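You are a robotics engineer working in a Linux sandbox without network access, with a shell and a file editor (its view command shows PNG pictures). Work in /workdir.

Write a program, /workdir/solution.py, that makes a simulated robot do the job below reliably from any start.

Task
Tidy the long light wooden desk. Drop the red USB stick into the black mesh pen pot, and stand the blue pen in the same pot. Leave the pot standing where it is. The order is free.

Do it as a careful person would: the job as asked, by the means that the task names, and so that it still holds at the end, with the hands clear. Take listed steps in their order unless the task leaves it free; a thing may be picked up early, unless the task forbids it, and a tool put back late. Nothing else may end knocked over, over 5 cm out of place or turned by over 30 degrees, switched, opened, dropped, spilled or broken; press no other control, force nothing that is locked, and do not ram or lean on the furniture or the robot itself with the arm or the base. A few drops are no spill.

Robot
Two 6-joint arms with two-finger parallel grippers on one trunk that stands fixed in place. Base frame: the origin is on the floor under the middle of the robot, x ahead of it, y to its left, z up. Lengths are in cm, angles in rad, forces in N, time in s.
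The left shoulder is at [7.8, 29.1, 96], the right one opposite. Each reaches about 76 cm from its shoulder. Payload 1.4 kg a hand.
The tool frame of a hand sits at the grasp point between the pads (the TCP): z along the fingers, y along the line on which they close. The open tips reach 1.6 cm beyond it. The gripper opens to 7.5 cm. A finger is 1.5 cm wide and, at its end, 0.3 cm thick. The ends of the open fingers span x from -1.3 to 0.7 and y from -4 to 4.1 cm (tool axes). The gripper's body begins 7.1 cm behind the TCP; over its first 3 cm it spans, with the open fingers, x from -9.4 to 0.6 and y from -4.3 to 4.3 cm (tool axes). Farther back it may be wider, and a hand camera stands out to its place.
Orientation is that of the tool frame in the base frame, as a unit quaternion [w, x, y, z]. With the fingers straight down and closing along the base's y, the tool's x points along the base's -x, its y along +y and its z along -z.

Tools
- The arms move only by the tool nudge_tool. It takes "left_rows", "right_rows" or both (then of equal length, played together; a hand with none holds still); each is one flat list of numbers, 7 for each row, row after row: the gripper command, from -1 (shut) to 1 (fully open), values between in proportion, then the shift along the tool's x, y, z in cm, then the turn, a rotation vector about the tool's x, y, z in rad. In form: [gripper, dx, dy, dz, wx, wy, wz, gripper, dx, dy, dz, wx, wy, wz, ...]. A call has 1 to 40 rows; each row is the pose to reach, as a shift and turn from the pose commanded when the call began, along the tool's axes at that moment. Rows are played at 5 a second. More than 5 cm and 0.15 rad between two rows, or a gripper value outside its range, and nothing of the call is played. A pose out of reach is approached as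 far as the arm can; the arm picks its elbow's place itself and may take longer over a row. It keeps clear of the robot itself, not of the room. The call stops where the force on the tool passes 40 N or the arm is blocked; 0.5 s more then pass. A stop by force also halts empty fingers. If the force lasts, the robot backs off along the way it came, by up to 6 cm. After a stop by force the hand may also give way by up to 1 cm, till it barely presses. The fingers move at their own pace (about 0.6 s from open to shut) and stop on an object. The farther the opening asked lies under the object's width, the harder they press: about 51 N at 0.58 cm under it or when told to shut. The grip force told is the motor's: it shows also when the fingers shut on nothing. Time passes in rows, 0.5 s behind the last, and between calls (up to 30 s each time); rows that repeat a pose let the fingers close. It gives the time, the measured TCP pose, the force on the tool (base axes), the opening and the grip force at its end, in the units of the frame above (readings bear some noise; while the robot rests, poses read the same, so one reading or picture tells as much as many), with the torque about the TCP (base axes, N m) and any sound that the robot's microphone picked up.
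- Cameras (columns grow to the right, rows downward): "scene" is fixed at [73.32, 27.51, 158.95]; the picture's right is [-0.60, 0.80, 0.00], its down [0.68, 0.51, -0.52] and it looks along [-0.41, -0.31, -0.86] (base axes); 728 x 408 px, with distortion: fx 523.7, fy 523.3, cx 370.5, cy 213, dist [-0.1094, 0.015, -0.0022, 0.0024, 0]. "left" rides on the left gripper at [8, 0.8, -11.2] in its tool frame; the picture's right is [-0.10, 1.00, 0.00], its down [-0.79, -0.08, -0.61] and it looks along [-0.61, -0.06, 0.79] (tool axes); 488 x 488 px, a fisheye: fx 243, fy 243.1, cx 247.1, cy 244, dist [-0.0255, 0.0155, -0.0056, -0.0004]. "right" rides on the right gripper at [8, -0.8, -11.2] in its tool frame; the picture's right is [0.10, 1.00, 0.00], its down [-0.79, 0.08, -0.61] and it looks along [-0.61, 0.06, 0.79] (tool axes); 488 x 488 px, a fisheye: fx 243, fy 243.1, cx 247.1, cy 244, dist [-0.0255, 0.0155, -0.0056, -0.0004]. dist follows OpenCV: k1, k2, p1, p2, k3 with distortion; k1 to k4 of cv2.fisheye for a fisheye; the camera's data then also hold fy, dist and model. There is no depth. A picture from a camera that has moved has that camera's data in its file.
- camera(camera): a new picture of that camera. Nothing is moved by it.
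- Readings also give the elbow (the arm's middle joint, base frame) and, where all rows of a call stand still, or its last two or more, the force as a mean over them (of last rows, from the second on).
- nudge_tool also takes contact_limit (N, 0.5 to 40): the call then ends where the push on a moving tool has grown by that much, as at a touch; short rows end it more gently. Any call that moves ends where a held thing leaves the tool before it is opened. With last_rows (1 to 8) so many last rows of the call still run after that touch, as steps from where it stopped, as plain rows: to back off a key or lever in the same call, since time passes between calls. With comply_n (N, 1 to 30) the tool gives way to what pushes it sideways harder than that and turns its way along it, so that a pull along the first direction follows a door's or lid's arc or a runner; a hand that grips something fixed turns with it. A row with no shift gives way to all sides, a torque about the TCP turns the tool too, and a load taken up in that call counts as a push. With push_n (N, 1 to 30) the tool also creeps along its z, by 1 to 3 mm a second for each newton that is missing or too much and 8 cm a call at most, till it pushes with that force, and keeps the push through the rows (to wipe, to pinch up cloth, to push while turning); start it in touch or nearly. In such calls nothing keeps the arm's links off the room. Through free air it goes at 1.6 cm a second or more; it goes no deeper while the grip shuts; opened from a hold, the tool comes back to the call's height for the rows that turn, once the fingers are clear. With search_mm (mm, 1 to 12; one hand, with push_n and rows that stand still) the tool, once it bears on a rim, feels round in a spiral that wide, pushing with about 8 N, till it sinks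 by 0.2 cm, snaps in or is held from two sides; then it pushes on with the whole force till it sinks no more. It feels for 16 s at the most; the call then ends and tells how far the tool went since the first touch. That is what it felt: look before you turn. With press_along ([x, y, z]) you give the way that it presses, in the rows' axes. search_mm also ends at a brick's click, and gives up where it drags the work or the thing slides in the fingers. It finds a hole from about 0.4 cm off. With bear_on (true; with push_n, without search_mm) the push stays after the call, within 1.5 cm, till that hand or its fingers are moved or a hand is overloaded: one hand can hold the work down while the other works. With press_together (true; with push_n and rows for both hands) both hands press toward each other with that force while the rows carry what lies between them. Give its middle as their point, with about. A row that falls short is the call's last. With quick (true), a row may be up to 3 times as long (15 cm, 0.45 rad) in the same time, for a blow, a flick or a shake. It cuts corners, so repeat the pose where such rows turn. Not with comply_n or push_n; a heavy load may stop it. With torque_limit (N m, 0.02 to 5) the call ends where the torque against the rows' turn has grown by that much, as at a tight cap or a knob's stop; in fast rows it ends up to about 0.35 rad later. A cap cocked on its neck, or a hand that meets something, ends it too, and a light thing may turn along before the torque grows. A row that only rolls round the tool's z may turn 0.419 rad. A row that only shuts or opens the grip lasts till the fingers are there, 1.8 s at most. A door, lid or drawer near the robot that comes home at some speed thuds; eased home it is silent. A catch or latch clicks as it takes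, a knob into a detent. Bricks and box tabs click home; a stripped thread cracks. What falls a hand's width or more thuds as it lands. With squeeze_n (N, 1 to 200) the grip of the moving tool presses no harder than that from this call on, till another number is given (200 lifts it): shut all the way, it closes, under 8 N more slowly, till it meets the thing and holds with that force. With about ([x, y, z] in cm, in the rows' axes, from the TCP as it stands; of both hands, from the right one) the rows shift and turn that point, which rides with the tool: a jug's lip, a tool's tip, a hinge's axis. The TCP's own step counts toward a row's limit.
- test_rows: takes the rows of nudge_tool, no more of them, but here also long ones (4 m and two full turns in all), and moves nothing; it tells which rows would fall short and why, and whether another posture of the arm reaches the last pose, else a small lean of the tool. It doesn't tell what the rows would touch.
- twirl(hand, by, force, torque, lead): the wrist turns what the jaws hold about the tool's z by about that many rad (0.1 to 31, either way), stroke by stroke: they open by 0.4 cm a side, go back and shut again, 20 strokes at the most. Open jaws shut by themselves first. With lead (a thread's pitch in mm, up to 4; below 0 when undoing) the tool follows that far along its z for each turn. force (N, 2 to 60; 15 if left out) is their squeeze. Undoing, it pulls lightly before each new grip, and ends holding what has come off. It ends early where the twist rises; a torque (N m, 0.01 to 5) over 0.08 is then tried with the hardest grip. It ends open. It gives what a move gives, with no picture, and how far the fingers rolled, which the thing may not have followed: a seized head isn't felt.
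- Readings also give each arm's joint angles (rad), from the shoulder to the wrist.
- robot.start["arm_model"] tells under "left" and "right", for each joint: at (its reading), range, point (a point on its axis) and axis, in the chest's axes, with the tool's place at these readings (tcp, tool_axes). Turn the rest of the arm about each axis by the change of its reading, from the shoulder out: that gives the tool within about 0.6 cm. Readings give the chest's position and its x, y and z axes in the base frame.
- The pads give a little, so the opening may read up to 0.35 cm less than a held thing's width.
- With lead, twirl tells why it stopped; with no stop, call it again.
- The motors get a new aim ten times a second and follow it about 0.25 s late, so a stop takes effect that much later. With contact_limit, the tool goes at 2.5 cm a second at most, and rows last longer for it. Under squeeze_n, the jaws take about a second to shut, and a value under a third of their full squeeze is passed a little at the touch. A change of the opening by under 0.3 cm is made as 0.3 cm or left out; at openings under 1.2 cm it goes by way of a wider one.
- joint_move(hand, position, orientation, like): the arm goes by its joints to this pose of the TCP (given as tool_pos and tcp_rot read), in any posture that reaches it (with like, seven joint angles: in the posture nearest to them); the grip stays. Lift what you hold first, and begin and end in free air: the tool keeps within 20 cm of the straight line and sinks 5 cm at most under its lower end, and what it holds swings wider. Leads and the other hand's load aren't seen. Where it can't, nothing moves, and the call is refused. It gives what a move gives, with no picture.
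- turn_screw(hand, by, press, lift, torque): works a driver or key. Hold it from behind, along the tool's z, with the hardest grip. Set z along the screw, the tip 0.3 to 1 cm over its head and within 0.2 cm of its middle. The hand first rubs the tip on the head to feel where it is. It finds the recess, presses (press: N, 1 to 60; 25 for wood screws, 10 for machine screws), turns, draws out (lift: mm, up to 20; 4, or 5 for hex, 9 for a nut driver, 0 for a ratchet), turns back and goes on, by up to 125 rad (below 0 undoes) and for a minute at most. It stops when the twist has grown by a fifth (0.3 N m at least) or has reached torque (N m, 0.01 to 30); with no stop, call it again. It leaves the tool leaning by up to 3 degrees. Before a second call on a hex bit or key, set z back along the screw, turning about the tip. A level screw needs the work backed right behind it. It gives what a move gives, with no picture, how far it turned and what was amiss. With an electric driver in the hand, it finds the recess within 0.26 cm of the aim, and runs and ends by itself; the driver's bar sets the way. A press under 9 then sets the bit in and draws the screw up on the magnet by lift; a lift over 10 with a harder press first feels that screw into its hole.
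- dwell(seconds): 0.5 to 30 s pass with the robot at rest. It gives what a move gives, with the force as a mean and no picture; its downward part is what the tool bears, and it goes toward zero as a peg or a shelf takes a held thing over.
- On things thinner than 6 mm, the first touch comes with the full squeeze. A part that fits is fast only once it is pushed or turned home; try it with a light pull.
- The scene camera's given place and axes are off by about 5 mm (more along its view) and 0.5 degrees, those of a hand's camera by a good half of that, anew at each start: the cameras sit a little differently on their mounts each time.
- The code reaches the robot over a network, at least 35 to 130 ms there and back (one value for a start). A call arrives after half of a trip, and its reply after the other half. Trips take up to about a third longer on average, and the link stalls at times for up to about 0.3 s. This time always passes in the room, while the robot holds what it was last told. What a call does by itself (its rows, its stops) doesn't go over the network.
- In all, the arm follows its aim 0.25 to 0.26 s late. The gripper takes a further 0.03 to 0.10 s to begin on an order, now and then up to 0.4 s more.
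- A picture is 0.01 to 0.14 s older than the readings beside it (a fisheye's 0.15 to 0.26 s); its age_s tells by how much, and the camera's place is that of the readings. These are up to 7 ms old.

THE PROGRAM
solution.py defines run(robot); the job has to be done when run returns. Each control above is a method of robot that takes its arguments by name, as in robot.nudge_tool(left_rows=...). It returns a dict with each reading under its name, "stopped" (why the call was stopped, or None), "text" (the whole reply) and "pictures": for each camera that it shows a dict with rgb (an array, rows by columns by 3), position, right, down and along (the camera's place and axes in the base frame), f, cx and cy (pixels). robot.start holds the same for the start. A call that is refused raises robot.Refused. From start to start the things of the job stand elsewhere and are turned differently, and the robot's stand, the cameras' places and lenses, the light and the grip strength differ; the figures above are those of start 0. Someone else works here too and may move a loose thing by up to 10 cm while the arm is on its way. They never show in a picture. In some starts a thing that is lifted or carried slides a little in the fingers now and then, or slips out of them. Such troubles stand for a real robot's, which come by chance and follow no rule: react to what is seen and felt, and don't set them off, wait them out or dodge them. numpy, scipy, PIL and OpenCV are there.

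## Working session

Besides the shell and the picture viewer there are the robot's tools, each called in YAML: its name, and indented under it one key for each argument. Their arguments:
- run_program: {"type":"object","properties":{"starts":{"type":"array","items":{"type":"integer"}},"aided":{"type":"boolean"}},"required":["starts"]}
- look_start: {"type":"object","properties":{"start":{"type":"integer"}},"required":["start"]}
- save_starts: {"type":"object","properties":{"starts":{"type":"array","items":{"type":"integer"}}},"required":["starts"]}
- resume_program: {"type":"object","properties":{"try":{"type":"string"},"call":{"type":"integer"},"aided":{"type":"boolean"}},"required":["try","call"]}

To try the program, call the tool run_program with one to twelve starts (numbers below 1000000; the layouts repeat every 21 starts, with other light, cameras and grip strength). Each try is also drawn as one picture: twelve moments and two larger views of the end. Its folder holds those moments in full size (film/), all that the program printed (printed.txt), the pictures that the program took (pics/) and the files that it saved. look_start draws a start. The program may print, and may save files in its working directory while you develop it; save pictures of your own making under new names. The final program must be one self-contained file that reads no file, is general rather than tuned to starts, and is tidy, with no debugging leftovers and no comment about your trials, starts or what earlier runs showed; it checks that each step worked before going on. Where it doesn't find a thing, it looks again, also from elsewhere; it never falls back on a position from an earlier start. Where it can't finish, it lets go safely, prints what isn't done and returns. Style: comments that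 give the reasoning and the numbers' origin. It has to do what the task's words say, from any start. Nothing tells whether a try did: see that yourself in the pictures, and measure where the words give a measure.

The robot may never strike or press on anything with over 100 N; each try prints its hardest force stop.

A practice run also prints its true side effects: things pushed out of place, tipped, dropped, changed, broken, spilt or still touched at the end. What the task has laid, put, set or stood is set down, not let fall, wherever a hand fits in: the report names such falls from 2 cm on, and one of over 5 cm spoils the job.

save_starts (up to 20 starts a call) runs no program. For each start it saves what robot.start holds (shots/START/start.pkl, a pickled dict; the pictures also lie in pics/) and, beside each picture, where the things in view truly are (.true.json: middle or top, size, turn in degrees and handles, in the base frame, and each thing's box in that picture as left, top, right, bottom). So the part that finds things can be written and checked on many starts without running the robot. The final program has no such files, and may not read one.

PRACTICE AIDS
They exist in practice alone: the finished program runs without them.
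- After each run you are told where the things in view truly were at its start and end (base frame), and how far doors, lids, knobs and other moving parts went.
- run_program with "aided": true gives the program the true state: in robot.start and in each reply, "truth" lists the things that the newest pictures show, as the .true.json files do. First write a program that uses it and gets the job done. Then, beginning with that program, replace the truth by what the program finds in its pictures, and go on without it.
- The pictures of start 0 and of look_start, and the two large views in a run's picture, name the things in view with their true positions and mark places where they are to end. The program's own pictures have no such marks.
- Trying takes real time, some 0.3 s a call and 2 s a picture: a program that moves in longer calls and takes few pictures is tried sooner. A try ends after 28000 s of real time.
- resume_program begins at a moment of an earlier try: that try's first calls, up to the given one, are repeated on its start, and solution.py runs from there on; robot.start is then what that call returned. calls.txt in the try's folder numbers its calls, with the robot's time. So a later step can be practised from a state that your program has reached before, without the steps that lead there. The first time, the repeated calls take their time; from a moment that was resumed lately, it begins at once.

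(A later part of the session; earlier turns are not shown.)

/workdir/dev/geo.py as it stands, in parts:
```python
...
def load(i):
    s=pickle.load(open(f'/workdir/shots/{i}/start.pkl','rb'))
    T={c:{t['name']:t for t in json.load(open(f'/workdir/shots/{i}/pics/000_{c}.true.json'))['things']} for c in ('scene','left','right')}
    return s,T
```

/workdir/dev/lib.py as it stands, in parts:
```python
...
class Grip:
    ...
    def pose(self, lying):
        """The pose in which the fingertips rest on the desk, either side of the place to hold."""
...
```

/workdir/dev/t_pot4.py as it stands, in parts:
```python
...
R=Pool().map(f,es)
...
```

View /tmp/end.png

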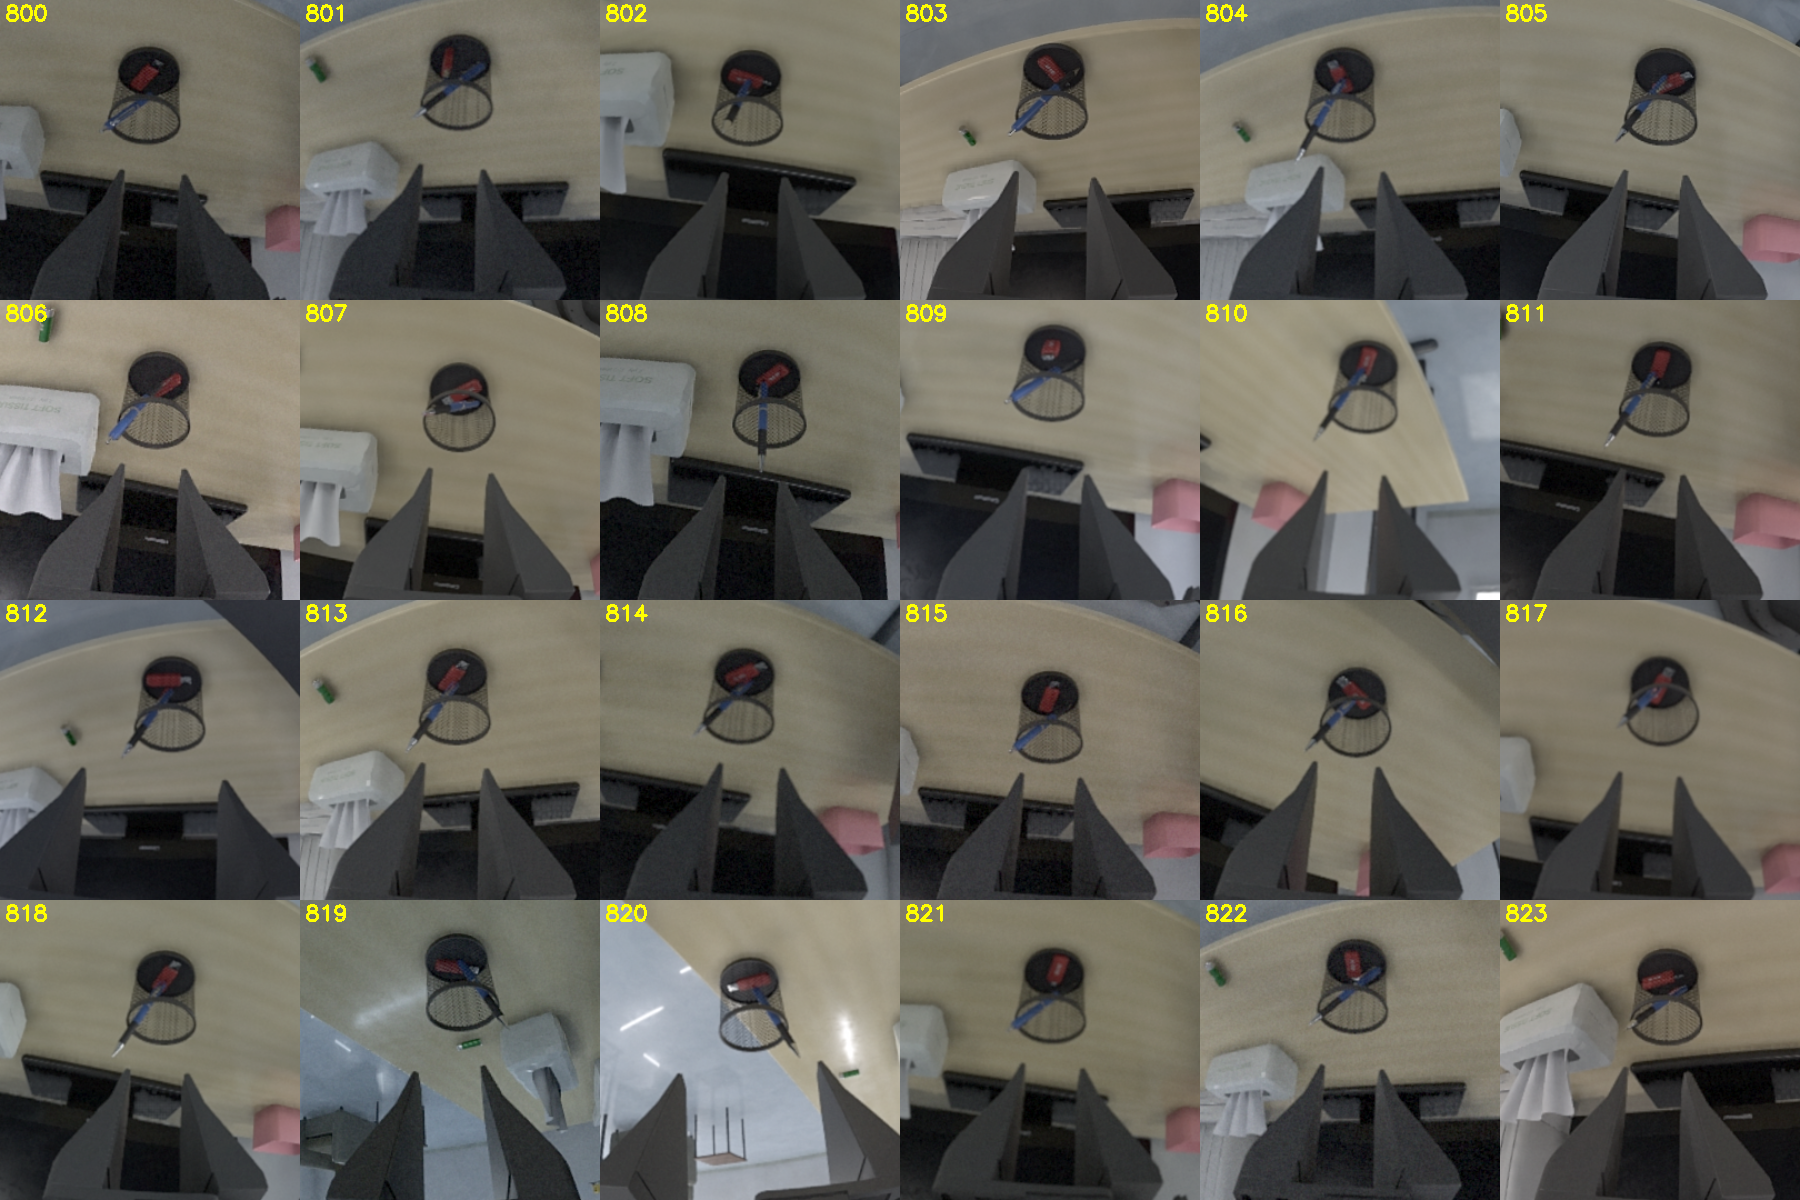

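```bash
cd /workdir/runs && echo "slips, last 24:"; grep -c slipped 04[78]_*/printed.txt | grep -v ':0'; echo "all runs:"; cat 0{15,16,17,18,20,22,25,26,29,30,36,37,46,47,48}_*/printed.txt | grep -E "^The (USB stick|pen):" | sed 's/(.*//' | sort | uniq -c | sort -rn
cd /workdir/dev && cat > t_slips.py <<'E'
import pickle,glob,os,numpy as np
for d in sorted(sum((glob.glob('/workdir/runs/'+p) for p in ['01[5-8]*','02[02569]*','03[067]*','046*']),[])):
    if not os.path.exists(d+'/scores.pkl'): continue
    S,M=pickle.load(open(d+'/scores.pkl','rb'))
    for j,(n,h,r) in enumerate(M):
        if 'left the tool' in str(r['stopped']):
            p=M[j-1][2]
            print(d[-12:],n[:40].ljust(40),h[0],'t %.0f'%r['time'],'dt %.1f'%(r['time']-p['time']),'z %.1f->%.1f'%(p[h+'_tool_pos'][2],r[h+'_tool_pos'][2]),'w',p[h+'_width'],'F',p[h+'_grasp_force'])
E
python t_slips.py
```

```text
slips, last 24:
047_start808/printed.txt:2
047_start811/printed.txt:1
048_start812/printed.txt:1
048_start814/printed.txt:3
048_start818/printed.txt:1
all runs:
     49 The pen: it slipped out of the fingers.
     39 The USB stick: it was moved while the hand came down.
     24 The USB stick: it does not show under the hand.
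     21 The pen: it was moved while the hand came down.
     20 The pen: injected loss.
     16 The pen: it was laid down for a better grip.
     16 The USB stick: no hand has room to take it.
     13 The pen: it does not show under the hand.
     11 The pen: the pot does not show from there.
     11 The USB stick: injected loss.
      8 The USB stick: the fingers did not close on it.
      7 The pen: no hand has room to take it.
      5 The pen: the fingers did not close on it.
      5 The pen: it is nowhere to be seen.
      3 The USB stick: it slipped out of the fingers.
      2 The pen: the pot is not where it was seen before.
      2 The pen: the looks do not agree on where it lies.
      2 The pen: the left arm did not get through its move 
      2 The pen: it is not over the middle of the pot.
      2 The USB stick: the hand did not get down to the desk.
      2 The USB stick: it was laid down for a better grip.
      1 The pen: it swung in the fingers.
      1 The USB stick: the looks do not agree on where it lies.
015_start211 shift<pick                               r t 67 dt 2.8 z 71.7->81.9 w 0.8 F 56.4
015_start213 shift<pick                               r t 23 dt 2.9 z 71.9->82.7 w 1.72 F 60.2
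015_start216 shift<pick                               r t 60 dt 2.5 z 71.8->81.3 w 0.77 F 52.8
015_start220 shift<pick                               r t 74 dt 2.1 z 71.7->77.6 w 0.78 F 56.6
015_start220 shift<pick                               r t 104 dt 2.7 z 71.8->82.1 w 0.78 F 57.5
015_start220 shift<pick                               r t 135 dt 2.3 z 71.6->79.4 w 0.78 F 56.9
017_start304 shift<pick                               r t 92 dt 2.4 z 71.7->80.1 w 0.81 F 57.0
017_start310 shift<pick                               l t 66 dt 1.8 z 71.8->80.4 w 1.11 F 56.5
018_start312 shift<pick                               l t 62 dt 2.3 z 71.6->83.1 w 0.8 F 54.6
018_start313 shift<pick                               r t 26 dt 2.9 z 72.2->82.6 w 1.72 F 55.3
018_start316 shift<pick                               r t 75 dt 2.1 z 71.7->78.0 w 0.81 F 56.7
018_start316 shift<steer<place                        r t 175 dt 2.0 z 88.5->87.1 w 0.7 F 56.4
018_start319 shift<pick                               l t 68 dt 2.7 z 71.7->82.3 w 0.81 F 52.1
020_start410 shift<pick                               l t 72 dt 2.8 z 71.9->82.3 w 0.9 F 52.9
020_start410 shift<pick                               l t 101 dt 2.5 z 71.9->81.5 w 1.18 F 53.5
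020_start418 shift<pick                               l t 97 dt 2.4 z 71.7->79.4 w 1.1 F 37.6
020_start418 shift<pick                               l t 128 dt 2.4 z 71.7->79.7 w 0.9 F 55.2
020_start426 shift<pick                               r t 82 dt 2.1 z 71.9->78.1 w 0.89 F 52.5
022_start430 shift<pick                               l t 79 dt 2.2 z 71.8->79.4 w 0.89 F 56.7
022_start430 shift<pick                               l t 193 dt 2.2 z 71.5->79.5 w 0.82 F 34.8
022_start453 shift<pick                               l t 115 dt 2.9 z 72.0->82.4 w 0.86 F 19.0
022_start453 shift<pick                               l t 149 dt 2.2 z 72.0->78.1 w 0.84 F 21.9
022_start453 shift<pick                               l t 181 dt 2.6 z 72.0->81.7 w 0.86 F 6.3
026_start420 shift<pick                               r t 141 dt 2.3 z 72.1->82.7 w 0.81 F 30.5
026_start420 shift<pick                               r t 234 dt 2.7 z 72.0->82.3 w 1.14 F 46.3
026_start430 shift<pick                               l t 154 dt 1.9 z 71.8->81.0 w 0.81 F 57.0
026_start505 shift<pick                               l t 227 dt 2.2 z 71.6->78.9 w 0.83 F 24.3
026_start507 shift<pick                               l t 134 dt 2.7 z 71.5->81.4 w 0.81 F 7.7
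046_start220 shift<pick                               r t 86 dt 1.8 z 71.7->79.0 w 0.78 F 33.6
046_start220 shift<pick                               r t 121 dt 2.4 z 71.7->80.2 w 0.78 F 57.0
046_start318 shift<pick                               l t 92 dt 2.5 z 71.5->80.9 w 0.78 F 60.1
046_start720 travel<go<go_to_pose<place               l t 79 dt 3.9 z 82.7->89.9 w 0.76 F 53.1
```

```bash
cd /workdir && md5sum solution.py runs/047_start800/solution.py runs/048_start823/solution.py; python -m pyflakes solution.py; grep -n -E "open\(|pickle|truth|imwrite|\.save|sleep|import " solution.py; grep -n -i -E "trial|tried|earlier run|start [0-9]|runs? showed|debug" solution.py
```

```text
4e2f9628c8f29530375566a588220af6  solution.py
4e2f9628c8f29530375566a588220af6  runs/047_start800/solution.py
4e2f9628c8f29530375566a588220af6  runs/048_start823/solution.py
8:from dataclasses import dataclass, replace
9:from itertools import chain, product
11:import cv2
12:import numpy as np
13:from scipy import ndimage
14:from scipy.spatial.transform import Rotation
1051:        A slip can stop this move too, so it is tried more than once."""
python3.13: No module named pyflakes
```

```bash
cd /workdir/dev && cat > t_slips2.py <<'E'
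import pickle,glob,os,numpy as np,base
A=[];D=[]
for d in sorted(sum((glob.glob('/workdir/runs/'+p) for p in ['01[5-8]*','02[02569]*','03[067]*','046*']),[])):
    if not os.path.exists(d+'/scores.pkl'): continue
    S,M=pickle.load(open(d+'/scores.pkl','rb')); k=0
    for j,(n,h,r) in enumerate(M):
        if n.startswith('shift<pick') and 'close' in M[j-1][0] and M[j-1][2][h+'_width']<1.35:
            p=M[j-1][2]; pos,R=base.pose(p,h)
            slip='left the tool' in str(r['stopped'])
            A.append((slip,p[h+'_width'],p[h+'_grasp_force'],np.degrees(np.arcsin(-R[2,0]*-1)),np.degrees(np.arcsin(R[2,1])),pos[2],h=='left',k,M[j-2][2][h+'_width'],r[h+'_width'],int(d.split('start')[-1])%21,np.linalg.norm(pos[:2]-[7.8,29.1 if h=='left' else -29.1]))); k+=1; D.append(d[-12:])
A=np.array(A); print(len(A),A[:,0].sum())
for c,name,edges in ((1,'width',[0,.75,.8,.85,.95,1.4]),(2,'force',[0,15,30,45,54,57,70]),(3,'pitch',[-90,-15,-2,3,8,13,90]),(4,'side',[-90,-8,-3,3,8,90]),(5,'z',[0,71.4,71.6,71.8,72,80]),(6,'left',[0,.5,2]),(7,'nth',[0,1,2,3,9]),(8,'gentle w',[0,.9,1,1.2,1.6,9]),(11,'reach',[0,25,35,45,55,90])):
    print(name,' '.join('[%g,%g) %d/%d'%(a,b,A[m,0].sum(),m.sum()) for a,b in zip(edges,edges[1:]) for m in [(A[:,c]>=a)&(A[:,c]<b)]))
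print('layout',' '.join('%d:%d/%d'%(l,A[m,0].sum(),m.sum()) for l in range(21) for m in [A[:,10]==l]))
E
python t_slips2.py; cd ../runs; for f in $(grep -l "slipped" 0*/printed.txt); do echo -n "$(dirname $f):$(grep -c 'pen: it slipped' $f)/$(grep -c 'stick: it slipped' $f) "; done; echo; head -30 ../dev/t_slide.py
```

```text
109 18.0
width [0,0.75) 0/1 [0.75,0.8) 3/33 [0.8,0.85) 6/35 [0.85,0.95) 6/22 [0.95,1.4) 3/18
force [0,15) 2/11 [15,30) 3/15 [30,45) 4/13 [45,54) 4/25 [54,57) 2/31 [57,70) 3/14
pitch [-90,-15) 2/7 [-15,-2) 1/18 [-2,3) 2/14 [3,8) 1/11 [8,13) 8/41 [13,90) 4/18
side [-90,-8) 0/13 [-8,-3) 0/9 [-3,3) 15/68 [3,8) 1/5 [8,90) 2/14
z [0,71.4) 0/3 [71.4,71.6) 3/13 [71.6,71.8) 6/50 [71.8,72) 8/26 [72,80) 1/17
left [0,0.5) 5/31 [0.5,2) 13/78
nth [0,1) 9/59 [1,2) 5/22 [2,3) 3/16 [3,9) 1/12
gentle w [0,0.9) 11/74 [0.9,1) 4/16 [1,1.2) 1/12 [1.2,1.6) 2/6 [1.6,9) 0/1
reach [0,25) 1/3 [25,35) 3/25 [35,45) 5/29 [45,55) 8/35 [55,90) 1/17
layout 0:2/8 1:1/11 2:0/4 3:2/9 4:0/7 5:0/1 6:1/7 7:0/3 8:0/5 9:0/0 10:5/14 11:2/4 12:3/11 13:0/0 14:0/0 15:0/0 16:0/1 17:0/1 18:0/4 19:2/13 20:0/6
010_start104:1/1 011_start106:1/0 011_start107:1/0 012_start138:1/0 014_start163:1/0 015_start211:1/0 015_start213:0/1 015_start216:1/0 015_start220:3/0 017_start304:1/0 017_start310:1/0 018_start312:1/0 018_start313:0/1 018_start316:2/0 018_start319:1/0 020_start410:2/0 020_start418:2/0 020_start426:1/0 021_start408:0/1 021_start419:2/0 022_start430:2/0 022_start453:3/0 026_start420:2/0 026_start430:1/0 026_start505:1/0 026_start507:1/0 029_start601:2/0 029_start607:1/0 030_start614:1/1 034_start643:1/0 034_start644:2/0 034_start645:1/0 034_start650:1/1 036_start704:1/0 037_start712:1/0 037_start714:1/0 037_start716:1/0 037_start718:1/0 037_start719:1/0 037_start745:1/0 046_start220:2/0 046_start318:1/0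 046_start720:1/0 047_start808:2/0 047_start811:1/0 048_start812:1/0 048_start814:3/0 048_start818:1/0 
import pickle,glob,sys,numpy as np,base,os
from final import *
A=[]
for d in sorted(glob.glob('/workdir/runs/'+sys.argv[1])):
    if not os.path.exists(d+'/scores.pkl'): continue
    S,M=pickle.load(open(d+'/scores.pkl','rb')); L=pickle.load(open(d+'/log.pkl','rb'))
    for (f,k,sc,i,b),(f2,k2,sc2,i2,b2) in zip(S,S[1:]):
        if f.startswith('find_lying<sight_again<pick') and k=='pen' and f2.startswith('pen_in_hand'):
            h=L[i]['cam']; R=base.pose(L[i]['reading'],h)[1]; y=R[:,1]
            s=np.degrees(np.arcsin(dot(heading(b[3]),unit(y*[1,1,0])))); sense=np.sign(dot(heading(b[3]),R[:,0]))
            A.append((abs(s),sense,b2[0],np.degrees(b2[1]),L[i2]['reading'][h+'_width']))
            if abs(s)>10: print(d[-12:],np.round(A[-1],2))
A=np.array(A); B=A[A[:,0]<=10]
for s in (1,-1): print(s,(B[:,1]==s).sum(),np.percentile(B[B[:,1]==s][:,2:],[0,10,50,90,100],axis=0).round(2).T)
```

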